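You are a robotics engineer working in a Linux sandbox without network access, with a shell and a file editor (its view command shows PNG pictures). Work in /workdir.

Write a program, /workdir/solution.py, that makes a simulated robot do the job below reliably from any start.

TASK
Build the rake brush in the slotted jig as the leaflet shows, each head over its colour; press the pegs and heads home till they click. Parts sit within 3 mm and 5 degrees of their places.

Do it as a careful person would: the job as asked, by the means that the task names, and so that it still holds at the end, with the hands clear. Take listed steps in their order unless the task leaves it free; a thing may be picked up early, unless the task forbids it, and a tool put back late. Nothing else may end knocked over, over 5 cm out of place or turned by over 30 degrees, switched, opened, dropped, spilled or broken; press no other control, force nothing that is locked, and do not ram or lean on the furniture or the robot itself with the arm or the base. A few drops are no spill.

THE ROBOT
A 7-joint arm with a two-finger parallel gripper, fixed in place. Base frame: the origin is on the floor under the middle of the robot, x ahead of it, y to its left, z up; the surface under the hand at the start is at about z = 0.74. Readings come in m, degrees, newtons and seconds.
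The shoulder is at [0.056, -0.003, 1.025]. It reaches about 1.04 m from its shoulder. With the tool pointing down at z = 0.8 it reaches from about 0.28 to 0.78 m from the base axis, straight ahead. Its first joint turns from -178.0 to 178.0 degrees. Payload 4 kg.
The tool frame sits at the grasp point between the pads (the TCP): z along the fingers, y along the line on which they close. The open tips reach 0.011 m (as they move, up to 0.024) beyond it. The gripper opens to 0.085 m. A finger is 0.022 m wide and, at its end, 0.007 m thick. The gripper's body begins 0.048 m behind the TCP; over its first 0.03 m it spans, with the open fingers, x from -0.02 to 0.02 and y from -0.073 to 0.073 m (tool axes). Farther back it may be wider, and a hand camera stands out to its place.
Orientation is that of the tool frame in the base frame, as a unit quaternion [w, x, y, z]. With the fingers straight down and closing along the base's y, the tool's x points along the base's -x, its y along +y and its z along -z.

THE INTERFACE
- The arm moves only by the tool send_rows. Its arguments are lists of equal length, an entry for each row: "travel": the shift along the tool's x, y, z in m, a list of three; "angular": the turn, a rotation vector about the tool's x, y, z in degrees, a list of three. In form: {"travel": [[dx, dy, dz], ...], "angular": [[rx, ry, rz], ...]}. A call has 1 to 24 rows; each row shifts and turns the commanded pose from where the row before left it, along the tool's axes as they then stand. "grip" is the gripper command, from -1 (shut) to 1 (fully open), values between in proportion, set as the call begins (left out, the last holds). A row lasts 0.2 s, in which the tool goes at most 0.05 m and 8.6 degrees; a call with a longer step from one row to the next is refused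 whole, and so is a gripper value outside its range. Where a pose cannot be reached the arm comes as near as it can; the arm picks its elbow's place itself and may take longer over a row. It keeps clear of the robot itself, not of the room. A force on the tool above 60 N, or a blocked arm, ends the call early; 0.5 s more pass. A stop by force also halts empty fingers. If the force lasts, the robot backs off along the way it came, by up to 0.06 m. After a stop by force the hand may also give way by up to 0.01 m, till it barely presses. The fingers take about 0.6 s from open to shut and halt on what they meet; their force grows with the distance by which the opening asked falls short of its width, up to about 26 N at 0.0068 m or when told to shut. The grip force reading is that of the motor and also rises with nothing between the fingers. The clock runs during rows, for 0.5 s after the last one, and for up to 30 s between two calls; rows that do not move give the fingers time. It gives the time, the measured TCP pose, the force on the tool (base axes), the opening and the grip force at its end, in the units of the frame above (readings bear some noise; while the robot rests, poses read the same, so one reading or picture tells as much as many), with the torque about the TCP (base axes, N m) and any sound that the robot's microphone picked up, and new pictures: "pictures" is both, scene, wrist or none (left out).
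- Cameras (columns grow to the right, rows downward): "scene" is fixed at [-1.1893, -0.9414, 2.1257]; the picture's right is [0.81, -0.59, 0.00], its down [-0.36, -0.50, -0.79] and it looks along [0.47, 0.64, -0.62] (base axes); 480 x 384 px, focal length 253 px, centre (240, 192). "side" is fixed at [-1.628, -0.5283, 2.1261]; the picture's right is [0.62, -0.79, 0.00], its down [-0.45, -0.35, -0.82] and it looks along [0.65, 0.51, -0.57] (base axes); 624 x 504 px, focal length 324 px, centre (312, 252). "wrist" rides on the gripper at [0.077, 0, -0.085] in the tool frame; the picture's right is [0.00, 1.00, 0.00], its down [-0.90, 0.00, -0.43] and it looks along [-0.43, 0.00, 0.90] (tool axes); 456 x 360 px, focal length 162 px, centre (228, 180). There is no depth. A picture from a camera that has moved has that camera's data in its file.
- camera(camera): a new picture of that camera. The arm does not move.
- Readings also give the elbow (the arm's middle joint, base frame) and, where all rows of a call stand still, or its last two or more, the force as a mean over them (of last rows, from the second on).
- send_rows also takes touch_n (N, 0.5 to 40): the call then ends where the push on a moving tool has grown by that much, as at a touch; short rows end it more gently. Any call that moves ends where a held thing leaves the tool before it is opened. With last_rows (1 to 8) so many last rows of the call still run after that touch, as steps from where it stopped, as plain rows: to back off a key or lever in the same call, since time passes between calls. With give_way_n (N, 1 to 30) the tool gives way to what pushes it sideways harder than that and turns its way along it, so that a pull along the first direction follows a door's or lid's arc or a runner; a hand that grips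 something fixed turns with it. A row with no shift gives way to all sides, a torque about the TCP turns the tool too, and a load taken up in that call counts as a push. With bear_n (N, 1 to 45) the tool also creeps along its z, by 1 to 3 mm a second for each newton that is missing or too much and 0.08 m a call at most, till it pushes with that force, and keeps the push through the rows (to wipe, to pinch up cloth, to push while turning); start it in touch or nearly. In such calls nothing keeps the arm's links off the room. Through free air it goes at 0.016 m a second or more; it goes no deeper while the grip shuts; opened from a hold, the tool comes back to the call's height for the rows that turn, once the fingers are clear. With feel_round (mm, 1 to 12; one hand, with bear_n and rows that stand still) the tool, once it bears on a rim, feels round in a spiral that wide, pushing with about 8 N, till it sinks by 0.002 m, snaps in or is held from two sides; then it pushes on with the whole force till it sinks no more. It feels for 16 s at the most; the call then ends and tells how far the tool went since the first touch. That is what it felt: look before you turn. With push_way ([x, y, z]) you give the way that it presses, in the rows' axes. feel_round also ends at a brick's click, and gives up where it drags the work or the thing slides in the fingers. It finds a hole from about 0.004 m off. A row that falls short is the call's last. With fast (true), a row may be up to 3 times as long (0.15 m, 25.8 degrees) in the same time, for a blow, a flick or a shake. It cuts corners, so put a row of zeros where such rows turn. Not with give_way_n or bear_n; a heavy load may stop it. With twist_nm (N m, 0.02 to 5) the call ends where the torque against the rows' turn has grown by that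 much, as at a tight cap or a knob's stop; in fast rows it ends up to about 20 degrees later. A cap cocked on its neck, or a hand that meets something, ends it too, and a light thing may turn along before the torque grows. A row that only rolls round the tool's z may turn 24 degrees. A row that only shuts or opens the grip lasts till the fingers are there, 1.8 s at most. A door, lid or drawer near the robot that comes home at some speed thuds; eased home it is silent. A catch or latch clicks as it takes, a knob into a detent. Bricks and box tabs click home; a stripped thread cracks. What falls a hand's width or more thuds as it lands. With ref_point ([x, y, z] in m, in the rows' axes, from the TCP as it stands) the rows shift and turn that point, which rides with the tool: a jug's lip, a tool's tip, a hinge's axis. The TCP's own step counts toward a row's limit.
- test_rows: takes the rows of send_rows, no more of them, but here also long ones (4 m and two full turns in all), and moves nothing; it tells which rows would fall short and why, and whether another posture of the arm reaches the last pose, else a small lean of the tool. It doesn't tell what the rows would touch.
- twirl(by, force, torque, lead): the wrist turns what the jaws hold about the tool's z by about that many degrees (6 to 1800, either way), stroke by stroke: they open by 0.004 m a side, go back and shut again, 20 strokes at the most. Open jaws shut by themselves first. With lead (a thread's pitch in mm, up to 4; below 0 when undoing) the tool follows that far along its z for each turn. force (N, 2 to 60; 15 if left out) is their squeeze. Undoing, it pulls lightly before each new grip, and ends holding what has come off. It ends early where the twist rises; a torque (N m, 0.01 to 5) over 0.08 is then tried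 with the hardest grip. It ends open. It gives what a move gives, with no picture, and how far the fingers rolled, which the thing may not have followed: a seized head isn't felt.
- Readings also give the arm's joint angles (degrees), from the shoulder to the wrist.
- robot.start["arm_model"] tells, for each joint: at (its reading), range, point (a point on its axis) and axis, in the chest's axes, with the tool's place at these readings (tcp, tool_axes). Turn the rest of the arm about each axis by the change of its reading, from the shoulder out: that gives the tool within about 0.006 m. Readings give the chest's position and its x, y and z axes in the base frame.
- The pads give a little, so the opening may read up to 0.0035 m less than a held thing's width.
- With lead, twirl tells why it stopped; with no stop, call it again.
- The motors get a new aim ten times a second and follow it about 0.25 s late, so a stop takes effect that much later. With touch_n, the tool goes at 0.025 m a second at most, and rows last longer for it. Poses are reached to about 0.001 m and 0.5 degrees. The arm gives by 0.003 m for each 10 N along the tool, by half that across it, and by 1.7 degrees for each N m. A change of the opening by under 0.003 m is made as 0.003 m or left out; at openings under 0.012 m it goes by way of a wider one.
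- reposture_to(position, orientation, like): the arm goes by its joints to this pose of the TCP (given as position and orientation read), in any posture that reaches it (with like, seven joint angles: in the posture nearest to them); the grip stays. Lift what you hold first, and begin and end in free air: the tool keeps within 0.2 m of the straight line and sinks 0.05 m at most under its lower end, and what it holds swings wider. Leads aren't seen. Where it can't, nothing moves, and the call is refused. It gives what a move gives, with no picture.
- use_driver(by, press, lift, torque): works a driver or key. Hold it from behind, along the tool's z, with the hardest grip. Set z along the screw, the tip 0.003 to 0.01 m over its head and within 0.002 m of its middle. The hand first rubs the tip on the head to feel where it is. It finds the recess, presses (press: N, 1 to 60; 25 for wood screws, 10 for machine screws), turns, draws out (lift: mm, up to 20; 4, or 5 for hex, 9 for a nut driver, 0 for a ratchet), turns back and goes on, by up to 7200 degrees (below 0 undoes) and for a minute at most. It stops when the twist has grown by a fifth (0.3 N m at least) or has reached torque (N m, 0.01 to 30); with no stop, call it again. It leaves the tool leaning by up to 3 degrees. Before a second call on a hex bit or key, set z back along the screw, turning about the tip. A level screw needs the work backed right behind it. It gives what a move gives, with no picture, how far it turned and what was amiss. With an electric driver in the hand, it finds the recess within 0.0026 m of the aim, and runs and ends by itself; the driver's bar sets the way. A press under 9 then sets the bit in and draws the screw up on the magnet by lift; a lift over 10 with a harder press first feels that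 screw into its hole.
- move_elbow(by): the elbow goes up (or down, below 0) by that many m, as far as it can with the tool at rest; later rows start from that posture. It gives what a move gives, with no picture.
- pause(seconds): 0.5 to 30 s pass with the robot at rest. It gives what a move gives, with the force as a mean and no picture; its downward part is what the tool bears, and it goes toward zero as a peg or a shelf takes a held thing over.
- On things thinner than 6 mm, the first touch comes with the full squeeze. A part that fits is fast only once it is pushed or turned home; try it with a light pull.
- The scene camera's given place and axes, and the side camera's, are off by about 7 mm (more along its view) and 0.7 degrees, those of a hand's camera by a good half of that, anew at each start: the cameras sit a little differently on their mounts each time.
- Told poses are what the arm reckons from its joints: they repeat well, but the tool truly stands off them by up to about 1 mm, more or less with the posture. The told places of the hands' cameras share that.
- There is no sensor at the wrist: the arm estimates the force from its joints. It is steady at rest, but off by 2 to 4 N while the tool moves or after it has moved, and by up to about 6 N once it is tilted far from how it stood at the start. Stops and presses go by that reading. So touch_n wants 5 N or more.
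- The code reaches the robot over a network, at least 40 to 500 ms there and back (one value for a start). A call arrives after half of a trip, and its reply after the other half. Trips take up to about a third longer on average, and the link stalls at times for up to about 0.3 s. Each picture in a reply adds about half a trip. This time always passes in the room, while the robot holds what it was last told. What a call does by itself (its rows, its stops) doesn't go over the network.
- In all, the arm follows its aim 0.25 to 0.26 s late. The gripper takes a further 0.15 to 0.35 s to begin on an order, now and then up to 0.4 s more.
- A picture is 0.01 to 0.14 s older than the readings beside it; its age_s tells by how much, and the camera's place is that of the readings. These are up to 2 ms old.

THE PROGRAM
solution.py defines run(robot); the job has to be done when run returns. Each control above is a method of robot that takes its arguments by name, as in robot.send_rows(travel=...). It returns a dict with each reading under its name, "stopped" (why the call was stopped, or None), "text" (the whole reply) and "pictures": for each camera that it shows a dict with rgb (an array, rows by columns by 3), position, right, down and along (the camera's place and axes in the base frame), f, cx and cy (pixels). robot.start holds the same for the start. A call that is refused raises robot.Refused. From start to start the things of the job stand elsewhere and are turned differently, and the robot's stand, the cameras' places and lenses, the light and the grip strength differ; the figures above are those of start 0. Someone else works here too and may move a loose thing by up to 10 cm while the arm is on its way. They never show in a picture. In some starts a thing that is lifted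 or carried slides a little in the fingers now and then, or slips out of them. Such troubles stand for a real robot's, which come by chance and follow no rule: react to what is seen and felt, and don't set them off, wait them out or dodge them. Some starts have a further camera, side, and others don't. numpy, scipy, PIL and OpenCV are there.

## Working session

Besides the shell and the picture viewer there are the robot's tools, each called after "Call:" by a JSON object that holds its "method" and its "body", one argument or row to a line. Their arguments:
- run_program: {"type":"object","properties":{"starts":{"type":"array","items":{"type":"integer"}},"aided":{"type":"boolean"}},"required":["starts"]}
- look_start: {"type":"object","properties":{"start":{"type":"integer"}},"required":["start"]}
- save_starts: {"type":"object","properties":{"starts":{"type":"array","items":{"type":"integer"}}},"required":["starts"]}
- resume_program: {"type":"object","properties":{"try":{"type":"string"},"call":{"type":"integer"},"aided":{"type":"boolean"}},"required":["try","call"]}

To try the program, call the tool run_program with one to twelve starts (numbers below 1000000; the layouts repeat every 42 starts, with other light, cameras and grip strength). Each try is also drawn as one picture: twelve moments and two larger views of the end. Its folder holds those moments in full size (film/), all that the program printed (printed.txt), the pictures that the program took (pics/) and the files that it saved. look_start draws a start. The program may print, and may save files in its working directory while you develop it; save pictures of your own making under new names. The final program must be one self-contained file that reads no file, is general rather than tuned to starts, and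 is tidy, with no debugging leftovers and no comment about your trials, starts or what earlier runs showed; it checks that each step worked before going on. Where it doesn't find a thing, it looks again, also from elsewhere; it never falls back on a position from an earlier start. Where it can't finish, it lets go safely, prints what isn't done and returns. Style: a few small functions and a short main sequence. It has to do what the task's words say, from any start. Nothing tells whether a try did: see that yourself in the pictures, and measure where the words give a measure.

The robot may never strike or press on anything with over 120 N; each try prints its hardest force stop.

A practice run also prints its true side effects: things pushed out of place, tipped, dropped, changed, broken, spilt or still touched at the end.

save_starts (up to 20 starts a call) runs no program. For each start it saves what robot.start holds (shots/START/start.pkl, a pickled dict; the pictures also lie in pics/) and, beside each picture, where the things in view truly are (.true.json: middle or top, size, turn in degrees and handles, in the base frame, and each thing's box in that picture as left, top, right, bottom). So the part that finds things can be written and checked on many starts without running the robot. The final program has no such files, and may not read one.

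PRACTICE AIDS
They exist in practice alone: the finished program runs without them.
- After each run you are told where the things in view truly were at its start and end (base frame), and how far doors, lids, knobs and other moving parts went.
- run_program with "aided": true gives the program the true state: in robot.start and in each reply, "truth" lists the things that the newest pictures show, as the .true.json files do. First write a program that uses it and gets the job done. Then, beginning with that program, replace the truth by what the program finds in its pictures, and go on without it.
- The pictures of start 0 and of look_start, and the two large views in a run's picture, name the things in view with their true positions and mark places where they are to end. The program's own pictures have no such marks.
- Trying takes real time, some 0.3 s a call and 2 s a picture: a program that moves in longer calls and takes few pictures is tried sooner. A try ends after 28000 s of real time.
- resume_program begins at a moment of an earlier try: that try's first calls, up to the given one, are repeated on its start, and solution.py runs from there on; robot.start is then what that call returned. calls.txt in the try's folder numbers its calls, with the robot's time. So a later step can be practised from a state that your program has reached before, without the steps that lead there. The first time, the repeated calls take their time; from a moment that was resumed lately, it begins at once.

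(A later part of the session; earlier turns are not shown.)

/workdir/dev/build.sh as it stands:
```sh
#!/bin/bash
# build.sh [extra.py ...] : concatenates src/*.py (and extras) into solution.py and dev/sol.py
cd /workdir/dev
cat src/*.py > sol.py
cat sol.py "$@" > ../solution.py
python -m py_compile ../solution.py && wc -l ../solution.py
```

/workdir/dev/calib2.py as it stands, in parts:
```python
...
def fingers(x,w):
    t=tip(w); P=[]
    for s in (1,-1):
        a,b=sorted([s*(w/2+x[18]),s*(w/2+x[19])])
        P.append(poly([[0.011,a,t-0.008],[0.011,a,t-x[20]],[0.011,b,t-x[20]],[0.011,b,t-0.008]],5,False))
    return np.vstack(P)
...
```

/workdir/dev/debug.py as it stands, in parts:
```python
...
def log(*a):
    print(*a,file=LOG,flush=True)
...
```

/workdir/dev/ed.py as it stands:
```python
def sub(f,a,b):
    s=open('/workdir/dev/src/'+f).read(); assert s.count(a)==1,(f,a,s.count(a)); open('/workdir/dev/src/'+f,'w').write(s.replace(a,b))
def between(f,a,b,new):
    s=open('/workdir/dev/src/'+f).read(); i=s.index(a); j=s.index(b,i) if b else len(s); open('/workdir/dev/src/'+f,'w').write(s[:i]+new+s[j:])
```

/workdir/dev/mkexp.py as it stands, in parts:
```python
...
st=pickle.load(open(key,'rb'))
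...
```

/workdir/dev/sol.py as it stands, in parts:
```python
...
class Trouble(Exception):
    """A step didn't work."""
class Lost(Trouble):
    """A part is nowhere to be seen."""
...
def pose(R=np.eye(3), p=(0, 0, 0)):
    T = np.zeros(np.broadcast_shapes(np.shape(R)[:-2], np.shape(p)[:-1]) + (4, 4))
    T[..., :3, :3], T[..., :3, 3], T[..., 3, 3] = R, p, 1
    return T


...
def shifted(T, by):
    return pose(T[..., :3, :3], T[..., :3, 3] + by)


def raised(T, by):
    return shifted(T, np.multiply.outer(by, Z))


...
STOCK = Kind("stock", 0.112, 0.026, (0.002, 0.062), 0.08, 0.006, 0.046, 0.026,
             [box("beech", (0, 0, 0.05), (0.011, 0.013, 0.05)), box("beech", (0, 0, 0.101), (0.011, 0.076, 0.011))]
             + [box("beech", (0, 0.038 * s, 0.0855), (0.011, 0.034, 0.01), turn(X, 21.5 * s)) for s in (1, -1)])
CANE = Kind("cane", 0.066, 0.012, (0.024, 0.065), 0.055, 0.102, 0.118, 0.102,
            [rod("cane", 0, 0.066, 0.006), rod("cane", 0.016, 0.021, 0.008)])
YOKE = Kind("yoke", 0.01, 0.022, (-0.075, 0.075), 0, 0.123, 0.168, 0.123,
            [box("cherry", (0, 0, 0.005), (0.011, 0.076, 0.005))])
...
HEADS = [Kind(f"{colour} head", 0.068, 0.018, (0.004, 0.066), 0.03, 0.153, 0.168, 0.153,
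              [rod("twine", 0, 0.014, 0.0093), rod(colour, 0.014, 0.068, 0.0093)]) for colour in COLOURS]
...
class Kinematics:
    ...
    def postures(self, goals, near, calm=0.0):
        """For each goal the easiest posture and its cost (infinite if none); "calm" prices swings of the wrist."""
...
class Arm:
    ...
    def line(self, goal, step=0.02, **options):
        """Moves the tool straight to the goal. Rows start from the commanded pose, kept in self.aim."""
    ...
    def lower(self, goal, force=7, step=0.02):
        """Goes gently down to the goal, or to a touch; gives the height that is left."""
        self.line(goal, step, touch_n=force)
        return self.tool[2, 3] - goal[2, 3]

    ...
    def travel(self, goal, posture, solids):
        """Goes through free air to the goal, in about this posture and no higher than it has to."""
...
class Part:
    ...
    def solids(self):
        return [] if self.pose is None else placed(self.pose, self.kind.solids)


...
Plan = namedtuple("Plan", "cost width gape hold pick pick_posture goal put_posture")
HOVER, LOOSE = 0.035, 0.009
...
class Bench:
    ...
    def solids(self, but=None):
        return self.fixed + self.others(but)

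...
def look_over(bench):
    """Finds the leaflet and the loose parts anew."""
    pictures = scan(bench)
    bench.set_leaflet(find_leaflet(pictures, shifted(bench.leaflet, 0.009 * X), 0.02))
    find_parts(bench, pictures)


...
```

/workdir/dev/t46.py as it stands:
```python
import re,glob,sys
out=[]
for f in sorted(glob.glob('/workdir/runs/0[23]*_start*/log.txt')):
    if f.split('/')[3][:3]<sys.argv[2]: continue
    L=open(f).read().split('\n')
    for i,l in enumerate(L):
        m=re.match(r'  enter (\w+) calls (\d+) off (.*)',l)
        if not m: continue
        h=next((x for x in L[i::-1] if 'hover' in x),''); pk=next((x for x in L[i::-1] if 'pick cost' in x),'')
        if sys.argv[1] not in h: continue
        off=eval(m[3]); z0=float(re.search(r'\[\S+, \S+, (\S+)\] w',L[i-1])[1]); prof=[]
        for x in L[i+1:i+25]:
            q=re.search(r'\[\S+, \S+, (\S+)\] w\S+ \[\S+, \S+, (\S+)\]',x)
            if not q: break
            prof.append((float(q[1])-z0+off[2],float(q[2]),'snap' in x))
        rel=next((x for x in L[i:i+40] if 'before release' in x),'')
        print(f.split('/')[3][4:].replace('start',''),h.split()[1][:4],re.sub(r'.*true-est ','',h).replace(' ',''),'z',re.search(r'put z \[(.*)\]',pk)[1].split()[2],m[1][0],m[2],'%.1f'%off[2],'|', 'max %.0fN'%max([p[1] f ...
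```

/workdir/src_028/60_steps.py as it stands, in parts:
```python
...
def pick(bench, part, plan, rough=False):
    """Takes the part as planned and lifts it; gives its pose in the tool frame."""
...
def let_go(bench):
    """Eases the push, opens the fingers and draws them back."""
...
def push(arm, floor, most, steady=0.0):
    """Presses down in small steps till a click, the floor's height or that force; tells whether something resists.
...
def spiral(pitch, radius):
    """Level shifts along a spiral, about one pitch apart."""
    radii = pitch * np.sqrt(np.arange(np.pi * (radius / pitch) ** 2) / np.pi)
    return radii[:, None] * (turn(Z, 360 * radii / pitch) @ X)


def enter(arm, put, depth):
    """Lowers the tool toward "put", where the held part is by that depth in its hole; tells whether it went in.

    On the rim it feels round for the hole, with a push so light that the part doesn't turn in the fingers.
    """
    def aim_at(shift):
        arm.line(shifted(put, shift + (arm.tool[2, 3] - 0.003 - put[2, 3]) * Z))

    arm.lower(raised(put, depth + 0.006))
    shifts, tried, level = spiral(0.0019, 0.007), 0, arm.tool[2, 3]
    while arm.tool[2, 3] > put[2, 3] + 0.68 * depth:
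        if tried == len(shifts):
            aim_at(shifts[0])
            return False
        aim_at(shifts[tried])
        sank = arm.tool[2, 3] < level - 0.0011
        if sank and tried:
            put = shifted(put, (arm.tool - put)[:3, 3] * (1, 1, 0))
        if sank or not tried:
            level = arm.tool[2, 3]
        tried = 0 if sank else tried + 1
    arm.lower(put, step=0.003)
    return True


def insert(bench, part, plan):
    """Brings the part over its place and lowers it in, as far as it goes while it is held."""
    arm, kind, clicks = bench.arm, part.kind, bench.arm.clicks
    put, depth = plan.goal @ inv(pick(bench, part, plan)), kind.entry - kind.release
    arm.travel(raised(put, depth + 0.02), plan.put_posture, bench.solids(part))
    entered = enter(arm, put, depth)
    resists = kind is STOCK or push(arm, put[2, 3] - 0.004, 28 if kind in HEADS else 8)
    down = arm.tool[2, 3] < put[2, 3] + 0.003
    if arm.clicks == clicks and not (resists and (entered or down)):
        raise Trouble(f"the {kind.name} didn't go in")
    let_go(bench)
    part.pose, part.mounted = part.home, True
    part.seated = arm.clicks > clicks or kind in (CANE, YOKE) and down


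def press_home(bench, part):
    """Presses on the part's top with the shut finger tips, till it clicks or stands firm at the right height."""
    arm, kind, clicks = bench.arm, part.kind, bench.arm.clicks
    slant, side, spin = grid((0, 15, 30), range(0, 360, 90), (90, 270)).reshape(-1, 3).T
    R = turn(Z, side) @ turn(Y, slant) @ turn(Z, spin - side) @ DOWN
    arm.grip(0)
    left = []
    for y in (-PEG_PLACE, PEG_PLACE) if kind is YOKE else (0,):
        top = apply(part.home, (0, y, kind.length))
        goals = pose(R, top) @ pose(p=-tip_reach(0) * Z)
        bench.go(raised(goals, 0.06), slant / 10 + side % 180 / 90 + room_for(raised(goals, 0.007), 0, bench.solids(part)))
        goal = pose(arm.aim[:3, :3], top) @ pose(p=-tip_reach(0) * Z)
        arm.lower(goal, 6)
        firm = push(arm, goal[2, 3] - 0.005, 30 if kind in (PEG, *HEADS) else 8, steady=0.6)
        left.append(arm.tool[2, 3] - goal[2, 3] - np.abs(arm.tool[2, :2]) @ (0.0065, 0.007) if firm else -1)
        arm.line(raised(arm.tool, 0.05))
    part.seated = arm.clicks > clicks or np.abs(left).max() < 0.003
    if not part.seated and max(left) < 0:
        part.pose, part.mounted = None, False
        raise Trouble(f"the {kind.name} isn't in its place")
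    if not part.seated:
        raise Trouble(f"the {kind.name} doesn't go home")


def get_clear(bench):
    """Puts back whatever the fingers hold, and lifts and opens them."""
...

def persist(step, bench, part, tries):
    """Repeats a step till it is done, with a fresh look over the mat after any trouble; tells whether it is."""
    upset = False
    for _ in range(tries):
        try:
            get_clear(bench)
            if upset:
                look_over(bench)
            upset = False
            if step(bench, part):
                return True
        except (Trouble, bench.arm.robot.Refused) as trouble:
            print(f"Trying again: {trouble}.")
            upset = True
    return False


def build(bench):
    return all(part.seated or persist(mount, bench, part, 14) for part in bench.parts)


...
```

```bash
cd /workdir/dev; for k in peg yoke stock; do python t46.py $k 028 | awk '{$2="";$4="";print}' | sed 's/tilt/ t/; s/  */ /g; s/before release.*truth//' | tr '\n' ';' | fold -w 3000; echo; echo; done; python t46.py cane 028 | awk '{print $6,$7,$8}' | awk '{k=$1" "$2" "int($3+0.5); c[k]++} END{for(k in c) printf "%s:%d; ",k,c[k]}'
```

```text
20 [-0.7,-0.5,-0.8] t2/0 -0.71 T 8 3.2 | max 14N end@-5.9 2;20 [-0.4,1.5,-1.6] t3/0 -0.71 T 8 3.6 | max 12N end@-4.6 1;22 [-1.0,-1.6,-0.8] t1/0 -0.71 T 7 3.2 | max 12N end@-4.9 1;22 [0.2,2.9,0.1] t2/0 -0.71 T 8 3.1 | max 13N end@0.1 1;23 [0.1,-1.2,-1.3] t1/0 -0.38 T 8 3.2 | max 14N end@-0.6 2;23 [-0.9,0.1,-0.4] t2/0 -0.38 T 7 2.4 | max 12N end@-1.1 2;24 [-0.3,-0.3,-0.3] t1/0 -0.71 T 7 2.4 | max 16N end@-0.6 2;24 [0.7,0.9,-0.1] t2/0 -0.71 T 7 2.8 | max 14N end@-0.1 1;25 [0.2,0.6,-0.1] t1/0 -0.38 T 7 3.0 | max 14N end@-0.2 1;25 [-1.0,2.0,-1.4] t2/0 -0.71 T 8 3.3 | max 15N end@-4.8 1;26 [-0.7,0.4,-1.3] t0/0 -0.38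 T 7 3.3 | max 11N end@-0.0 2;26 [0.4,0.8,-1.3] t2/0 -0.71 T 7 5.3 | max 13N end@4.5 5;27 [0.2,-0.4,-1.0] t2/0 -0.38 T 8 3.2 | max 15N end@0.4 2;27 [-1.3,-0.0,0.8] t1/0 -0.71 T 9 2.4 | max 13N end@-1.1 3;42 [-0.1,-0.4,0.1] t1/0 -0.71 T 7 2.8 | max 11N end@-0.1 1;42 [-0.5,-0.0,-0.5] t1/0 -0.71 T 8 2.5 | max 13N end@-4.1 1;44 [-0.8,-0.8,-0.4] t0/0 -0.5 T 8 2.4 | max 14N end@-4.5 0;44 [-0.9,1.0,-0.2] t2/0 -0.71 T 8 2.8 | max 10N end@1.4 2;47 [0.5,0.1,-0.7] t1/0 -0.71 T 7 3.5 | max 16N end@-2.7 1;47 [1.1,0.6,0.6] t2/0 -0.38 T 8 2.3 | max 14N end@-0.9 1;48 [-0.2,-1.7,-0.3] t3/0 -0.71 T 7 2.7 | max 11N end@-4.3 0;48 [-0.7,-0.6,-0.3] t1/0 -0.38 T 7 2.9 | max 10N end@1.9 3;49 [-0.2,-0.8,-0.3] t2/0 -0.71 T 7 3.0 | max 15N end@-4.3 1;49 [-0.1,1.5,-0.5] t1/0 -0.71 T 8 2.5 | max 14N end@-4.2 1;51 [-1.0,-3.9,-0.2] t1/0 -0.38 T 7 2.6 | max 17N end@-5.0 1;51 [0.4,-2.7,-1.3] t2/0 -0.71 T 16 3.6 | max 17N end@1.7 4;52 [-0.1,-1.6,-0.8] t2/0 -0.71 T 8 3.8 | max 15N end@-4.5 0;52 [-0.2,0.5,-0.6] t1/0 -0.71 T 8 2.6 | max 13N end@-4.3 1;53 [0.3,-0.6,-0.4] t0/0 -0.71 T 7 2.4 | max 13N end@-1.0 1;53 [-0.1,0.5,-0.1] t1/0 -0.38 T 7 2.6 | max 15N end@0.1 5;

20 [-0.0,0.2,-0.1] t0/0 -0.99 T 11 0.1 | max 12N end@-0.2 0;22 [0.7,-0.3,0.7] t0/0 -0.99 T 9 0.0 | max 8N end@-0.2 0;23 [-0.1,-1.0,0.4] t0/0 -0.99 T 10 0.2 | max 12N end@-0.1 0;24 [-0.1,-0.0,-0.1] t0/0 -0.99 T 9 -0.1 | max 14N end@-0.5 0;25 [-0.6,-0.7,-0.6] t0/0 -0.99 T 10 0.3 | max 11N end@0.1 0;26 [-0.6,0.5,0.8] t0/0 -1. T 9 0.0 | max 11N end@-0.4 0;27 [-0.4,-0.5,-0.3] t0/0 -0.99 T 12 0.0 | max 12N end@-0.4 0;28 [-0.0,0.9,0.5] t0/0 -0.99 T 9 -0.3 | max 11N end@-0.3 0;28 [0.2,-0.9,0.3] t0/0 -0.71 T 12 -0.1 | max 13N end@-0.4 0;42 [-0.4,0.0,-0.0] t0/0 -0.99 T 10 -0.3 | max 11N end@-0.1 0;44 [0.8,0.3,-0.2] t0/0 -0.99 T 10 0.3 | max 10N end@0.1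 0;47 [0.4,-0.8,0.4] t0/0 -0.99 T 11 -0.1 | max 10N end@-0.2 0;48 [0.3,-1.0,0.7] t0/0 -0.92 T 10 0.8 | max 10N end@-0.3 0;49 [0.2,0.4,0.5] t0/0 -0.99 T 10 0.1 | max 12N end@0.0 0;51 [-0.4,-2.8,-2.3] t0/0 -0.97 T 9 2.7 | max 17N end@2.5 0;52 [0.7,-0.8,0.2] t0/0 -0.92 T 10 0.1 | max 14N end@-0.3 0;53 [0.2,-0.7,0.3] t0/0 -0.79 T 10 -0.1 | max 11N end@-0.3 0;

20 [-0.6,-0.1,-0.6] t0/0 -0.79 T 8 0.2 | max -1N end@-0.3 0;22 [-0.1,0.7,0.1] t0/0 -0.61 T 7 0.1 | max 2N end@0.1 0;23 [0.3,-0.6,0.1] t0/0 -0.38 T 7 0.2 | max -0N end@-0.0 0;24 [0.9,-0.1,-2.3] t4/0 -0.61 T 11 5.0 | max 1N end@5.2 4;25 [-0.2,0.9,0.6] t0/0 -0.5 T 7 0.3 | max 0N end@0.2 0;26 [-0.8,0.6,1.0] t0/0 -0.38 T 8 0.2 | max -5N end@-0.1 0;27 [-0.4,0.3,1.3] t0/0 -0.5 T 8 1.0 | max 0N end@0.2 0;28 [-0.2,0.0,-0.8] t0/0 -0.5 T 7 0.1 | max 1N end@0.5 0;42 [-0.8,0.7,-0.3] t0/0 -0.38 T 8 0.0 | max -1N end@-0.1 0;44 [0.0,0.4,-1.1] t0/0 -0.79 T 8 0.8 | max -0N end@0.5 0;47 [-0.8,-0.2,0.3] t0/0 -0.61 T 8 0.3 | max 3N end@0.2 0;48 [-1.1,-0.5,-0.2] t0/0 -0.79 T 7 -0.3 | max -1N end@-0.1 0;49 [-0.7,-0.3,-0.4] t0/0 -0.79 T 7 0.5 | max 0N end@0.4 0;51 [-1.0,-3.4,1.4] t0/0 -0.5 T 7 -0.7 | max 3N end@-0.4 0;52 [-0.2,0.3,0.5] t0/0 -0.38 T 8 0.2 | max 1N end@0.1 0;53 [0.2,-0.3,1.2] t0/0 -0.5 T 7 -0.1 | max -1N end@-0.2 0;

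T 8 0:8; T 8 1:2; T 9 0:2; T 7 0:66; T 7 1:2; 
```

```bash
cd /workdir/dev; grep -h -B60 "enter False" ../runs/02[2-9]*/log.txt ../runs/03*/log.txt | grep "hover\|enter False" | cut -c1-90; cat > e3.py <<'EOF'
from ed import *
between('60_steps.py','def enter(arm, put, depth):','def press_home(','''def enter(arm, put, depth):
    """Lowers the tool toward "put", where the held part is by that depth in its hole; tells whether it went in.

    On the rim it feels round for the hole, so lightly that the part doesn't turn in the fingers. The brush has play
    and follows a sliding push, so at each spot the tool also lifts off and comes down anew.
    """
    def aim_at(shift, rise):
        arm.line(shifted(put, shift + (arm.tool[2, 3] + rise - put[2, 3]) * Z))
        return arm.tool[2, 3] < level - 0.0011

    arm.lower(raised(put, depth + 0.006))
    shifts = [shift for shift in spiral(0.0019, 0.0075) if abs(shift @ put[:3, 1]) < 0.0036]
    tried, level = 0, arm.tool[2, 3]
    while arm.tool[2, 3] > put[2, 3] + 0.68 * depth:
        if tried == len(shifts):
            return False
        sank = aim_at(shifts[tried], -0.003)
        if tried and not sank:
            aim_at(shifts[tried], 0.002)
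            sank = aim_at(shifts[tried], -0.005)
        if sank and tried:
            put = shifted(put, (arm.tool - put)[:3, 3] * (1, 1, 0))
        if sank or not tried:
            level = arm.tool[2, 3]
        tried = 0 if sank else tried + 1
    arm.lower(put, step=0.003)
    return True


def caught(arm):
    """Whether the held part is fast on the brush: lifted a little, it then can't be moved aside."""
    start = arm.tool
    lifted = raised(start, 0.016)
    arm.line(lifted)
    fast = bool(arm.line(lifted @ pose(p=0.014 * Y), touch_n=6)["stopped"])
    arm.line(lifted)
    if fast:
        arm.lower(start)
    return fast


def insert(bench, part, plan):
    """Brings the part over its place and lowers it in, as far as it goes while it is held."""
    arm, kind, clicks = bench.arm, part.kind, bench.arm.clicks
    put, depth = plan.goal @ inv(pick(bench, part, plan)), kind.entry - kind.release
    arm.travel(raised(put, depth + 0.02), plan.put_posture, bench.solids(part))
    is_in = enter(arm, put, depth)
    if is_in and kind in HEADS:  # A head that stays high sits askew, and would only jam under a push.
        is_in = arm.tool[2, 3] < put[2, 3] + 0.0075 and push(arm, put[2, 3] - 0.004, 20)
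        is_in = arm.clicks > clicks or is_in and caught(arm)
    elif is_in and kind is not STOCK:
        is_in = push(arm, put[2, 3] - 0.004, 8) or arm.clicks > clicks
    if not is_in:
        raise Trouble(f"the {kind.name} didn't go in")
    part.seated = arm.clicks > clicks or kind in (CANE, YOKE) and arm.tool[2, 3] < put[2, 3] + 0.003
    part.pose, part.mounted = part.home, True
    let_go(bench)


''')
sub('60_steps.py','''        raise Trouble(f"the {kind.name} isn't in its place")''','''        raise Lost(f"the {kind.name} isn't in its place")''')
between('60_steps.py','def persist(','def build(','''def persist(step, bench, part, tries):
    """Repeats a step till it is done, with a fresh look over the mat after any trouble; tells whether it is."""
    upset = False
    while tries > 0:
        tries -= 1
        try:
            get_clear(bench)
            if upset:
                look_over(bench)
            upset = False
            if step(bench, part):
                return True
        except (Trouble, bench.arm.robot.Refused) as trouble:
            print(f"Trying again: {trouble}.")
            upset, tries = True, tries - 3 * isinstance(trouble, Lost)
    return False


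''')
sub('60_steps.py','persist(mount, bench, part, 14)','persist(mount, bench, part, 16)')
EOF
python e3.py
cat > x2.py <<'EOF'
def experiment(bench,st):
    arm=bench.arm; arm.aim=arm.tool; part=[p for p in bench.parts if p.kind.name==st['kind'] and not p.mounted][0]; kind=part.kind
    hold=inv(st['tool'])@st['where']; put=raised(arm.tool,-(kind.entry-kind.release)-0.02)
    # lay-back place: where the part was picked
    pickp=part.pose@inv(hold); q=arm.kinematics.postures(raised(pickp,HOVER/2)[None],arm.q)[0][0]
    plan=Plan(0,kind.width,kind.width+0.017,hold,pickp,q,put@hold,arm.q); bench.held=(part,plan)
    real=globals()['pick']; trav=arm.travel
    def once(*a,**k): globals()['pick']=real; return hold
    globals()['pick']=once
    def t1(*a): arm.travel=trav
    arm.travel=t1
    try: insert(bench,part,plan); print('in',part.seated)
    except Trouble as t: print('T:',t)
    print(part.seated or persist(mount,bench,part,8))
EOF
python mkexp.py 031_start47 622 x2.py && ./build.sh debug.py resume.py
```

```text
   hover rush head true-est [0.3, 2.1, -1.0] tilt 2/0
  enter False calls 48 off [0.3, 0.2, 15.2]
   hover heather head true-est [-0.6, 0.6, 0.9] tilt 2/0
  enter False calls 48 off [0.8, 0.2, 13.9]
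   hover hemp head true-est [-0.9, -4.7, 1.2] tilt 4/0
  enter False calls 48 off [-0.1, -0.2, 13.3]
   hover rush head true-est [-0.0, -12.8, -1.3] tilt 20/0
  enter False calls 47 off [0.1, -0.1, 17.8]
1619 ../solution.py
```

Call:
{"method": "resume_program", "body": {
  "try": "031_start47",
  "call": 622,
  "aided": true
}}

```text
start 47: the program ran to its end; ended at 1475 s after 23 calls; force stops 0; side effects: none; picture: runs/033_start47/film.png
truly, at the start (base frame, m): brush stock middle [0.533, 0.059, 0.751], turned -73.0 degrees; brush yoke middle [0.506, -0.195, 0.745], turned -55.0 degrees; short cane middle [0.687, 0.172, 0.778], turned -90.0 degrees; short cane middle [0.687, 0.131, 0.778], turned -90.0 degrees; short cane middle [0.687, 0.09, 0.778], turned -90.0 degrees; short cane middle [0.687, 0.049, 0.778], turned -90.0 degrees; short cane middle [0.687, 0.008, 0.778], turned -90.0 degrees; flax brush head middle [0.468, -0.141, 0.759], turned 116.0 degrees; pine brush head middle [0.682, -0.171, 0.749], turned 17.0 degrees; rush brush head middle [0.507, -0.143, 0.755], turned 81.0 degrees; heather brush head middle [0.465, -0.204, 0.749], turned 111.0 degrees; hemp brush head middle [0.454, -0.24, 0.749], turned 116.0 degrees; locking peg middle [0.43, 0.058, 0.746], turned -117.0 degrees; locking peg middle [0.522, -0.077, 0.746], turned 162.0 degrees; twine bridle middle [0.51, 0.285, 0.749], turned -90.0 degrees; brass collar middle [0.51, 0.36, 0.751], turned -90.0 degrees
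truly, at the end (base frame, m): brush stock middle [0.62, -0.099, 0.802], turned -90.0 degrees; brush yoke middle [0.62, -0.099, 0.868], turned -90.0 degrees; short cane middle [0.621, -0.056, 0.875], turned -90.0 degrees; short cane middle [0.621, -0.077, 0.875], turned -90.0 degrees; short cane middle [0.621, -0.1, 0.875], turned -90.0 degrees; pine brush head middle [0.5, -0.339, 0.749], turned 0.0 degrees; heather brush head middle [0.62, -0.122, 0.928], turned 90.0 degrees; hemp brush head middle [0.621, -0.144, 0.928], turned 91.0 degrees; rake brush leaflet middle [0.825, -0.017, 0.873], turned -94.0 degrees
in True
True
calls 23 t 1475 mounted 11 clicks 1 parked [heat 12 [1.0, -1.0]] cpu 1
```

```bash
cd /workdir/dev; grep -B1 "hover.*head" ../runs/031_start51/log.txt | head -9 | cut -c1-80;  grep -B1 "hover rush head" ../runs/028_start26/log.txt | head -2| cut -c1-80; python mkexp.py 031_start48 475 x2.py && ./build.sh debug.py resume.py
```

```text
   #368 t758 send  [-120.5, 60.4, 66.1] w18.0 [-0.2, 1.5, 1.8]  
   hover flax head true-est [2.8, -3.0, 2.2] tilt 95/90
--
   #634 t1396 send  [0.1, -24.2, 235.7] w18.0 [-2.9, 3.5, 2.5]  
   hover hemp head true-est [-0.9, -4.7, 1.2] tilt 4/0
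--
   #733 t1536 send  [-0.0, -2.7, 208.3] w18.0 [-1.8, 2.2, 4.5]  
   hover heather head true-est [-0.6, -3.4, -0.5] tilt 1/0
--
   #616 t932 send  [-0.0, 14.9, 228.1] w17.6 [-1.6, -1.4, 0.3]  
   hover rush head true-est [-0.6, -10.8, -2.1] tilt 38/0
1619 ../solution.py
```

Call:
{"method": "resume_program", "body": {
  "try": "031_start48",
  "call": 475,
  "aided": true
}}

```text
start 48: the program ran to its end; ended at 926 s after 46 calls; force stops 0; side effects: none; picture: runs/034_start48/film.png
truly, at the start (base frame, m): brush stock middle [0.461, 0.12, 0.751], turned -90.0 degrees; brush yoke middle [0.494, -0.059, 0.745], turned 84.0 degrees; short cane middle [0.637, 0.222, 0.778], turned -90.0 degrees; short cane middle [0.637, 0.181, 0.778], turned -90.0 degrees; short cane middle [0.637, 0.14, 0.778], turned -90.0 degrees; short cane middle [0.637, 0.099, 0.778], turned -90.0 degrees; short cane middle [0.637, 0.058, 0.778], turned -90.0 degrees; flax brush head middle [0.509, -0.332, 0.749], turned 43.0 degrees; pine brush head middle [0.526, -0.383, 0.749], turned 123.0 degrees; rush brush head middle [0.505, -0.221, 0.749], turned -105.0 degrees; heather brush head middle [0.548, 0.05, 0.749], turned 103.0 degrees; hemp brush head middle [0.406, -0.204, 0.749], turned 99.0 degrees; locking peg middle [0.391, 0.012, 0.746], turned -48.0 degrees; locking peg middle [0.406, -0.1, 0.746], turned -64.0 degrees; rake brush leaflet middle [0.778, 0.031, 0.873], turned -86.0 degrees; twine bridle middle [0.46, 0.335, 0.749], turned -90.0 degrees
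truly, at the end (base frame, m): brush stock middle [0.57, -0.049, 0.802], turned -90.0 degrees; brush yoke middle [0.57, -0.049, 0.868], turned 90.0 degrees; short cane middle [0.57, -0.005, 0.875], turned -114.0 degrees; short cane middle [0.57, -0.027, 0.875], turned -90.0 degrees; short cane middle [0.57, -0.049, 0.875], turned -93.0 degrees; short cane middle [0.57, -0.071, 0.875], turned -92.0 degrees; flax brush head middle [0.509, -0.332, 0.749], turned 43.0 degrees; pine brush head middle [0.526, -0.383, 0.749], turned 123.0 degrees; rush brush head middle [0.505, -0.221, 0.749], turned -105.0 degrees; hemp brush head middle [0.57, -0.094, 0.928], turned 88.0 degrees; locking peg middle [0.57, 0.017, 0.865], turned 92.0 degrees; rake brush leaflet middle [0.778, 0.031, 0.873], turned -86.0 degrees
in True
True
calls 46 t 926 mounted 10 clicks 1 parked [hemp 34 [-1.0, -2.0]] cpu 1
```

```bash
cd /workdir/dev; cut -c1-110 ../runs/034_start48/log.txt | tail -50; grep -B1 "hover rush head" ../runs/031_start51/log.txt | head -2| cut -c1-80; python mkexp.py 028_start26 616 x2.py && ./build.sh debug.py resume.py
```

```text
   #1 t887 send  [0.1, -26.5, 227.1] w17.9 [-0.3, 0.4, 0.3]  
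   hover hemp head true-est [-0.3, -3.8, -0.0] tilt 12/0
   #2 t888 send {'touch_n': 7} [-0.3, -26.7, 213.1] w17.9 [-0.2, 0.8, 0.5]  
   #3 t889 send  [-0.3, -26.3, 210.2] w17.9 [-0.2, 0.7, 0.7]  
   #4 t889 send  [-0.1, -26.4, 207.8] w17.9 [-0.1, 0.1, 0.5]  
   #5 t890 send  [0.4, -26.9, 207.0] w17.9 [-0.2, -0.5, 4.7]  
   #6 t891 send  [-0.3, -27.6, 206.9] w17.9 [-0.5, -0.2, 6.4]  
   #7 t892 send  [-0.8, -26.0, 208.8] w17.9 [0.2, 0.8, 0.5]  
   #8 t893 send  [-0.6, -27.8, 206.9] w17.9 [0.2, 0.6, 5.4]  
   #9 t893 send  [0.6, -28.6, 206.7] w17.9 [-0.3, 0.7, 5.8]  
   #10 t894 send  [0.7, -27.6, 208.8] w17.9 [-0.1, 0.7, 0.1]  
   #11 t895 send  [0.7, -29.0, 206.5] w17.9 [-0.1, 0.4, 5.9]  
   #12 t896 send  [2.1, -28.0, 206.7] w17.9 [0.2, 0.1, 6.4]  
   #13 t897 send  [2.0, -26.8, 208.7] w17.9 [0.1, 0.7, 0.9]  
   #14 t897 send  [2.7, -27.5, 206.8] w17.9 [1.1, -0.6, 7.0]  
   #15 t898 send  [1.3, -25.7, 206.7] w17.9 [0.9, -0.7, 6.1]  
   #16 t899 send  [1.3, -24.4, 208.4] w17.9 [1.2, 0.5, 0.9]  
   #17 t900 send  [2.2, -25.2, 206.7] w17.9 [1.0, -0.3, 5.9]  
   #18 t901 send  [0.3, -24.9, 206.8] w17.9 [1.3, -0.2, 6.3]  
   #19 t901 send  [-0.3, -23.6, 208.9] w17.9 [0.3, 0.4, 0.8]  
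   #20 t902 send  [0.3, -24.4, 206.9] w17.9 [0.7, 0.1, 4.8]  
   #21 t903 send  [-1.7, -24.7, 206.7] w17.9 [1.1, 0.5, 5.1]  
   #22 t904 send  [-2.1, -24.5, 209.2] w17.9 [0.8, 0.6, -0.4]  
   #23 t904 send  [-1.8, -25.4, 207.1] w17.9 [1.1, -0.5, 5.2]  
   #24 t905 send  [-2.7, -26.3, 206.5] w17.9 [1.3, -0.3, 6.4]  
   #25 t906 send  [-2.5, -25.3, 208.4] w17.9 [0.9, 0.3, 0.8]  
   #26 t907 send  [-3.2, -26.8, 206.6] w17.9 [0.8, -1.1, 6.5]  
   #27 t908 send  [-1.9, -28.6, 206.4] w17.9 [0.9, -0.1, 5.9]  
   #28 t908 send  [-3.3, -27.5, 208.5] w17.9 [0.5, 0.2, 0.6]  
   #29 t909 send  [-2.0, -28.5, 206.7] w17.9 [0.7, -0.4, 5.4]  
   #30 t910 send  [-1.4, -29.5, 206.4] w17.9 [0.3, 0.1, 5.2]  
   #31 t911 send  [-1.3, -28.6, 208.3] w17.9 [0.9, 0.5, 0.4]  
   #32 t912 send  [-1.4, -28.9, 203.4] w17.9 [1.1, 0.4, 2.4]  
   #33 t912 send  [-1.7, -29.2, 201.8] w17.9 [0.8, 0.4, 4.1]  
   #34 t914 send {'touch_n': 7} [-1.4, -28.7, 199.5] w17.9 [0.2, -0.3, 3.5] stopped in row 3: TOUCH; the comma
  enter True calls 34 off [-1.5, -2.2, 7.3]
   #35 t915 send  [-1.3, -28.8, 199.1] w17.9 [0.3, -0.5, 5.1]  
   #36 t916 send  [-1.5, -29.0, 198.6] w17.9 [0.3, -0.5, 9.0]  
   #37 t917 send  [-1.5, -29.1, 198.3] w17.9 [0.4, -0.7, 12.4]  
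   #38 t918 send  [-1.0, -29.5, 198.1] w17.9 [0.2, -0.6, 14.1]  
   #39 t919 send  [-0.5, -29.1, 194.8] w17.9 [0.2, -0.5, 11.9]  
   #40 t920 send  [-0.6, -28.7, 194.3] w17.9 [0.2, -0.0, 14.0]  
   #41 t921 send  [-0.2, -28.7, 190.6] w17.9 [0.4, -0.1, 11.4]  {'heard': 'snap'}
   #42 t922 send  [-0.2, -28.6, 190.5] w17.9 [0.3, -0.1, 11.4]  
   before release hemp head true-est [0.0, -2.5, 0.6] tilt 2/1
   #43 t923 send  [-0.1, -28.6, 191.1] w17.9 [-0.1, 0.2, 2.9]  
   #44 t924 send {'grip': -0.37} [-0.1, -28.4, 189.7] w26.9 [0.7, 0.8, -0.9]  
   #45 t925 send  [-0.6, 0.6, 218.0] w26.9 [1.0, 1.4, 0.2]  
   #46 t926 send  [-1.3, 0.2, 258.6] w26.9 [0.5, 1.4, 1.2]  
   #775 t1613 send  [0.3, 19.4, 205.2] w18.0 [-1.5, 2.0, 4.0]  
   hover rush head true-est [-0.0, -12.8, -1.3] tilt 20/0
1619 ../solution.py
```

Call:
{"method": "resume_program", "body": {
  "try": "028_start26",
  "call": 616,
  "aided": true
}}

```text
start 26: the program ran to its end; ended at 1112 s after 104 calls; force stops 0; side effects: none; picture: runs/035_start26/film.png
truly, at the start (base frame, m): brush stock middle [0.58, 0.135, 0.751], turned -83.0 degrees; brush yoke middle [0.569, -0.308, 0.745], turned 94.0 degrees; short cane middle [0.737, 0.172, 0.778], turned -90.0 degrees; short cane middle [0.737, 0.131, 0.778], turned -90.0 degrees; short cane middle [0.737, 0.09, 0.778], turned -90.0 degrees; short cane middle [0.737, 0.049, 0.778], turned -90.0 degrees; short cane middle [0.737, 0.008, 0.778], turned -90.0 degrees; flax brush head middle [0.628, -0.313, 0.749], turned 26.0 degrees; pine brush head middle [0.56, -0.123, 0.749], turned -119.0 degrees; rush brush head middle [0.509, -0.224, 0.749], turned 45.0 degrees; heather brush head middle [0.604, -0.136, 0.749],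 turned -110.0 degrees; hemp brush head middle [0.75, -0.027, 0.749], turned -5.0 degrees; twine bridle middle [0.56, 0.285, 0.749], turned -90.0 degrees; brass collar middle [0.56, 0.36, 0.751], turned -90.0 degrees; new tuft middle [0.66, 0.33, 0.777], turned -90.0 degrees
truly, at the end (base frame, m): brush stock middle [0.67, -0.1, 0.802], turned -90.0 degrees; brush yoke middle [0.67, -0.099, 0.868], turned 90.0 degrees; short cane middle [0.67, -0.056, 0.875], turned -179.0 degrees; short cane middle [0.67, -0.078, 0.875], turned 180.0 degrees; short cane middle [0.67, -0.1, 0.875], turned 178.0 degrees; short cane middle [0.67, -0.121, 0.875], turned 176.0 degrees; short cane middle [0.67, -0.144, 0.875], turned -92.0 degrees; pine brush head middle [0.56, -0.123, 0.749], turned -119.0 degrees; rush brush head middle [0.669, -0.099, 0.928], turned -113.0 degrees; heather brush head middle [0.671, -0.121, 0.928], turned 72.0 degrees; hemp brush head middle [0.67, -0.144, 0.928], turned 96.0 degrees; locking peg middle [0.67, -0.034, 0.866], turned 84.0 degrees; locking peg middle [0.67, -0.166, 0.866], turned -119.0 degrees; rake brush leaflet middle [0.897, -0.098, 0.873], turned -90.0 degrees; twine bridle middle [0.56, 0.285, 0.749], turned -90.0 degrees
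T: the rush head didn't go in
Trying again: the arm was stopped: the held thing left the tool; the commanded pose is now the measured one.
True
calls 104 t 1112 mounted 12 clicks 1 parked cpu 37
```

```bash
cd /workdir/dev; cut -c1-130 ../runs/035_start26/log.txt | grep -v "find \|   fit" | head -45; grep -B12 -A3 "left the tool" ../runs/035_start26/log.txt | cut -c1-130 | head -30
```

```text
   #1 t933 send  [0.1, 14.9, 228.4] w17.6 [-1.6, -1.4, 0.2]  
   hover rush head true-est [-0.5, -11.1, -2.1] tilt 38/0
   #2 t934 send {'touch_n': 7} [-0.5, 14.2, 214.5] w17.6 [-0.4, -1.7, 1.2]  
   #3 t935 send  [-0.9, 14.2, 211.3] w17.6 [0.2, -1.6, 1.2]  
   #4 t936 send  [-0.4, 14.4, 208.2] w17.6 [0.5, -1.8, 1.8]  
   #5 t936 send  [-0.5, 14.8, 205.7] w17.6 [-0.4, 0.1, 2.3]  
   #6 t937 send  [0.1, 15.0, 203.8] w17.6 [-0.8, 0.5, 3.0]  
   #7 t938 send  [0.0, 15.2, 202.6] w17.6 [-1.1, 1.3, 3.4]  
   #8 t939 send {'touch_n': 7} [0.8, 15.2, 198.9] w17.6 [-2.8, 1.4, 8.2]  
  enter True calls 8 off [0.7, 0.3, 5.6]
   #9 t940 send  [1.1, 15.4, 198.0] w17.6 [-3.2, 1.0, 9.4]  
   #10 t941 send  [0.6, 15.4, 197.0] w17.6 [-2.7, 0.5, 10.8]  
   #11 t942 send  [0.9, 14.8, 196.2] w18.1 [-3.2, 1.2, 13.0]  
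   #12 t943 send  [0.8, 14.1, 194.2] w18.5 [-3.4, 0.5, 13.8]  
   #13 t944 send  [0.7, 14.3, 193.1] w18.1 [-3.9, 0.5, 15.7]  
   #14 t945 send  [0.9, 14.3, 192.3] w18.1 [-4.3, 1.3, 16.7]  
   #15 t946 send  [0.8, 14.3, 188.2] w17.6 [-3.7, 1.4, 16.2]  
   #16 t947 send  [0.8, 13.2, 204.1] w17.6 [-2.0, -1.2, -0.7]  
   #17 t948 send {'touch_n': 6} [12.8, 13.3, 203.3] w17.6 [-6.4, 0.1, 0.9]  
   #18 t949 send  [0.8, 13.6, 203.6] w17.6 [-0.9, -0.3, -0.8]  
   #19 t950 send  [0.4, 12.0, 262.4] w17.6 [0.4, -0.9, -1.5]  
   #20 t952 repo  [-49.0, 12.0, 263.1] w17.6 [0.6, 0.1, 0.7]  
   #21 t954 repo  [-131.9, -58.3, 160.8] w17.6 [0.9, -1.0, 0.0]  
   #22 t957 repo  [-214.8, -129.1, 59.4] w17.6 [0.3, -1.7, -1.1]  
   #23 t958 repo  [-164.8, -128.7, 58.8] w17.6 [1.0, -1.9, -3.0]  
   #24 t960 send {'touch_n': 7} [-164.1, -128.4, 56.0] w17.6 [0.9, -2.5, -3.0] stopped in row 1: TOUCH; the commanded pose now lie
   #25 t960 send  [-164.6, -129.5, 56.3] w17.6 [0.5, -1.6, -2.0]  
   before release rush head true-est [-4.8, -4.7, -9.6] tilt 134/91
   #26 t961 send  [-164.6, -129.4, 56.2] w17.6 [0.5, -1.6, -2.1]  
   #27 t962 send {'grip': -0.37} [-164.6, -129.4, 56.2] w26.9 [0.6, -1.6, -1.9]  
   #28 t963 send  [-189.0, -153.7, 76.4] w26.9 [1.3, -2.0, -0.8]  
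   #29 t964 send  [-189.5, -153.9, 116.3] w26.9 [1.6, -1.2, -4.0]  
   #30 t966 send {'grip': 1.0} [-189.4, -153.9, 116.3] w85.3 [1.6, -1.2, -4.0]  
== mount rush head
   #31 t971 repo  [-165.6, -163.3, 109.8] w85.3 [1.5, -0.9, -0.1]  
   #32 t973 repo  [-141.0, -172.7, 104.1] w85.3 [-0.4, 0.4, -0.8]  
   #33 t974 send  [-141.2, -172.7, 104.1] w85.3 [-0.4, 0.4, -0.7]  
   #34 t978 repo  [-175.3, -176.7, 95.9] w85.3 [0.6, -1.0, 1.1]  
   #35 t980 repo  [-210.5, -180.7, 86.7] w85.3 [1.3, -1.6, 1.1]  
   #36 t981 send  [-210.2, -180.6, 86.9] w85.3 [1.3, -1.6, 1.1]  
  located rush head [-157.0, -121.0, 9.0] true-est [-0.4, 1.0, -0.3] tilt 90/90 4.7s
  pick cost 2.0 w18/35 [-161.0, -125.0, 24.0] z [ 0.58  0.65 -0.5 ] goal [0.0, 0.0, 153.0] put z [-0.   -0.5  -0.87]
   #37 t983 send {'grip': -0.18} [-210.2, -180.5, 86.9] w35.7 [1.4, -1.6, 1.1]  
   #38 t986 repo  [-193.2, -161.8, 78.1] w35.7 [3.6, -0.3, -0.3]  
   #39 t988 repo  [-177.8, -143.6, 68.1] w35.7 [0.0, -2.2, -0.9]  
  located rush head [-157.0, -121.0, 9.0] true-est [-0.4, 1.0, -0.3] tilt 90/90 4.7s
  pick cost 2.0 w18/35 [-161.0, -125.0, 24.0] z [ 0.58  0.65 -0.5 ] goal [0.0, 0.0, 153.0] put z [-0.   -0.5  -0.87]
   #37 t983 send {'grip': -0.18} [-210.2, -180.5, 86.9] w35.7 [1.4, -1.6, 1.1]  
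   #38 t986 repo  [-193.2, -161.8, 78.1] w35.7 [3.6, -0.3, -0.3]  
   #39 t988 repo  [-177.8, -143.6, 68.1] w35.7 [0.0, -2.2, -0.9]  
   #40 t990 repo  [-161.5, -125.6, 58.0] w35.7 [1.5, -1.7, -1.0]  
   #41 t992 send {'touch_n': 7} [-160.9, -125.0, 23.6] w35.7 [1.8, -0.5, -1.5]  
   #42 t994 send {'grip': -1.0} [-161.4, -125.9, 23.2] w18.1 [1.5, -0.4, -1.1]  
   #43 t995 send  [-161.3, -125.3, 58.3] w18.1 [1.6, -1.9, -3.6]  
   #44 t995 send  [-161.3, -125.9, 58.5] w18.1 [2.0, -2.4, -3.3]  
   held rush head true-est [-0.7, -0.5, 0.6] tilt 91/90
   #45 t997 repo  [-211.5, -125.8, 58.8] w18.1 [1.4, -3.4, -3.2]  
   #46 t1000 repo  [-133.3, -57.3, 140.0] w0.0 [1.5, -2.1, -1.6] the held thing left the tool; the commanded pose is now the measu
!! mount the arm was stopped: the held thing left the tool; the commanded pose is now the measured one
   #47 t1000 send  [-133.7, -57.2, 169.8] w0.0 [0.1, -0.5, -0.9]  
   #48 t1002 send {'grip': 1.0} [-133.9, -57.6, 169.3] w85.3 [0.9, -0.6, 0.2]  
   #49 t1006 repo  [-148.6, 106.9, 165.2] w85.3 [-1.1, -1.3, -1.0]  
```

```bash
cd /workdir/dev; cat > t47.py <<'EOF'
import re,glob
for f in sorted(glob.glob('/workdir/runs/0[23]*_start*/log.txt')):
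    L=open(f).read().split('\n')
    for i,l in enumerate(L):
        if l.startswith('!!') and ('left the tool' in l or 'slipped' in l):
            pk=max(j for j in range(i) if 'pick cost' in L[j]); 
            g=next((j for j in range(pk,i) if "'grip': -1.0" in L[j]),pk)
            t=lambda s:int(re.search(r' t(\d+)',s)[1])
            kind=next((re.sub(r' *(located|held) ','',x).split()[0] for x in L[i::-1] if 'located' in x or ' held ' in x and '#' not in x),'')
            nxt=next((x for x in L[i:] if 'located '+kind in x),'')
            print(f.split('/')[3],kind,'dt',t(L[i-1])-t(L[g]),re.search(r'\[[^\]]*\] w',L[i-1])[0],'goal z',re.search(r'goal \[.*?, .*?, (.*?)\]',L[pk])[1],'->',(re.search(r'\[[^\]]*\]',nxt) or [''])[0],'thud' in L[i-1])
EOF
python t47.py
```

```text
020_start4 !! dt 5 [-108.9, -78.1, 218.2] w goal z 153.0 ->  True
021_start11 !! dt 8 [-109.6, -77.2, 234.8] w goal z 153.0 ->  True
021_start11 !! dt 12 [-16.5, -116.4, 259.6] w goal z 153.0 ->  True
021_start7 !! dt 4 [-111.0, -84.8, 86.4] w goal z 153.0 ->  False
022_start19 !! dt 17 [-76.5, 16.5, 417.8] w goal z 153.0 ->  True
024_start18 stock dt 1 [-124.0, 145.5, 60.9] w goal z 26.0 -> [-125.0, 147.0, 11.0] False
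025_start19 !! dt 13 [-50.5, 40.5, 226.0] w goal z 153.0 ->  True
025_start20 !! dt 5 [34.8, 53.9, 178.7] w goal z 102.0 ->  False
025_start21 !! dt 13 [-60.1, 82.9, 195.2] w goal z 113.0 ->  True
028_start22 !! dt 3 [16.6, 5.7, 189.3] w goal z 102.0 ->  False
028_start23 !! dt 6 [21.7, 66.1, 93.3] w goal z 10.0 ->  False
028_start24 stock dt 15 [-16.7, -0.1, 109.3] w goal z 26.0 -> [-137.0, 175.0, 11.0] False
028_start26 !! dt 5 [-82.3, -219.4, 227.7] w goal z 153.0 ->  True
031_start42 !! dt 17 [-119.8, 17.0, 71.7] w goal z 7.0 ->  False
031_start44 hemp dt 20 [-149.7, -180.1, 27.9] w goal z 10.0 -> [57.0, -71.0, 9.0] False
031_start44 !! dt 18 [-70.6, 50.8, 198.3] w goal z 153.0 ->  True
031_start47 !! dt 20 [-57.6, 83.9, 190.1] w goal z 113.0 ->  True
031_start51 !! dt 4 [87.3, 30.4, 112.7] w goal z 7.0 ->  False
031_start51 pine dt 17 [0.4, 41.3, 212.8] w goal z 153.0 -> [-134.0, -260.0, 9.0] False
035_start26 !! dt 6 [-133.3, -57.3, 140.0] w goal z 153.0 ->  True
```

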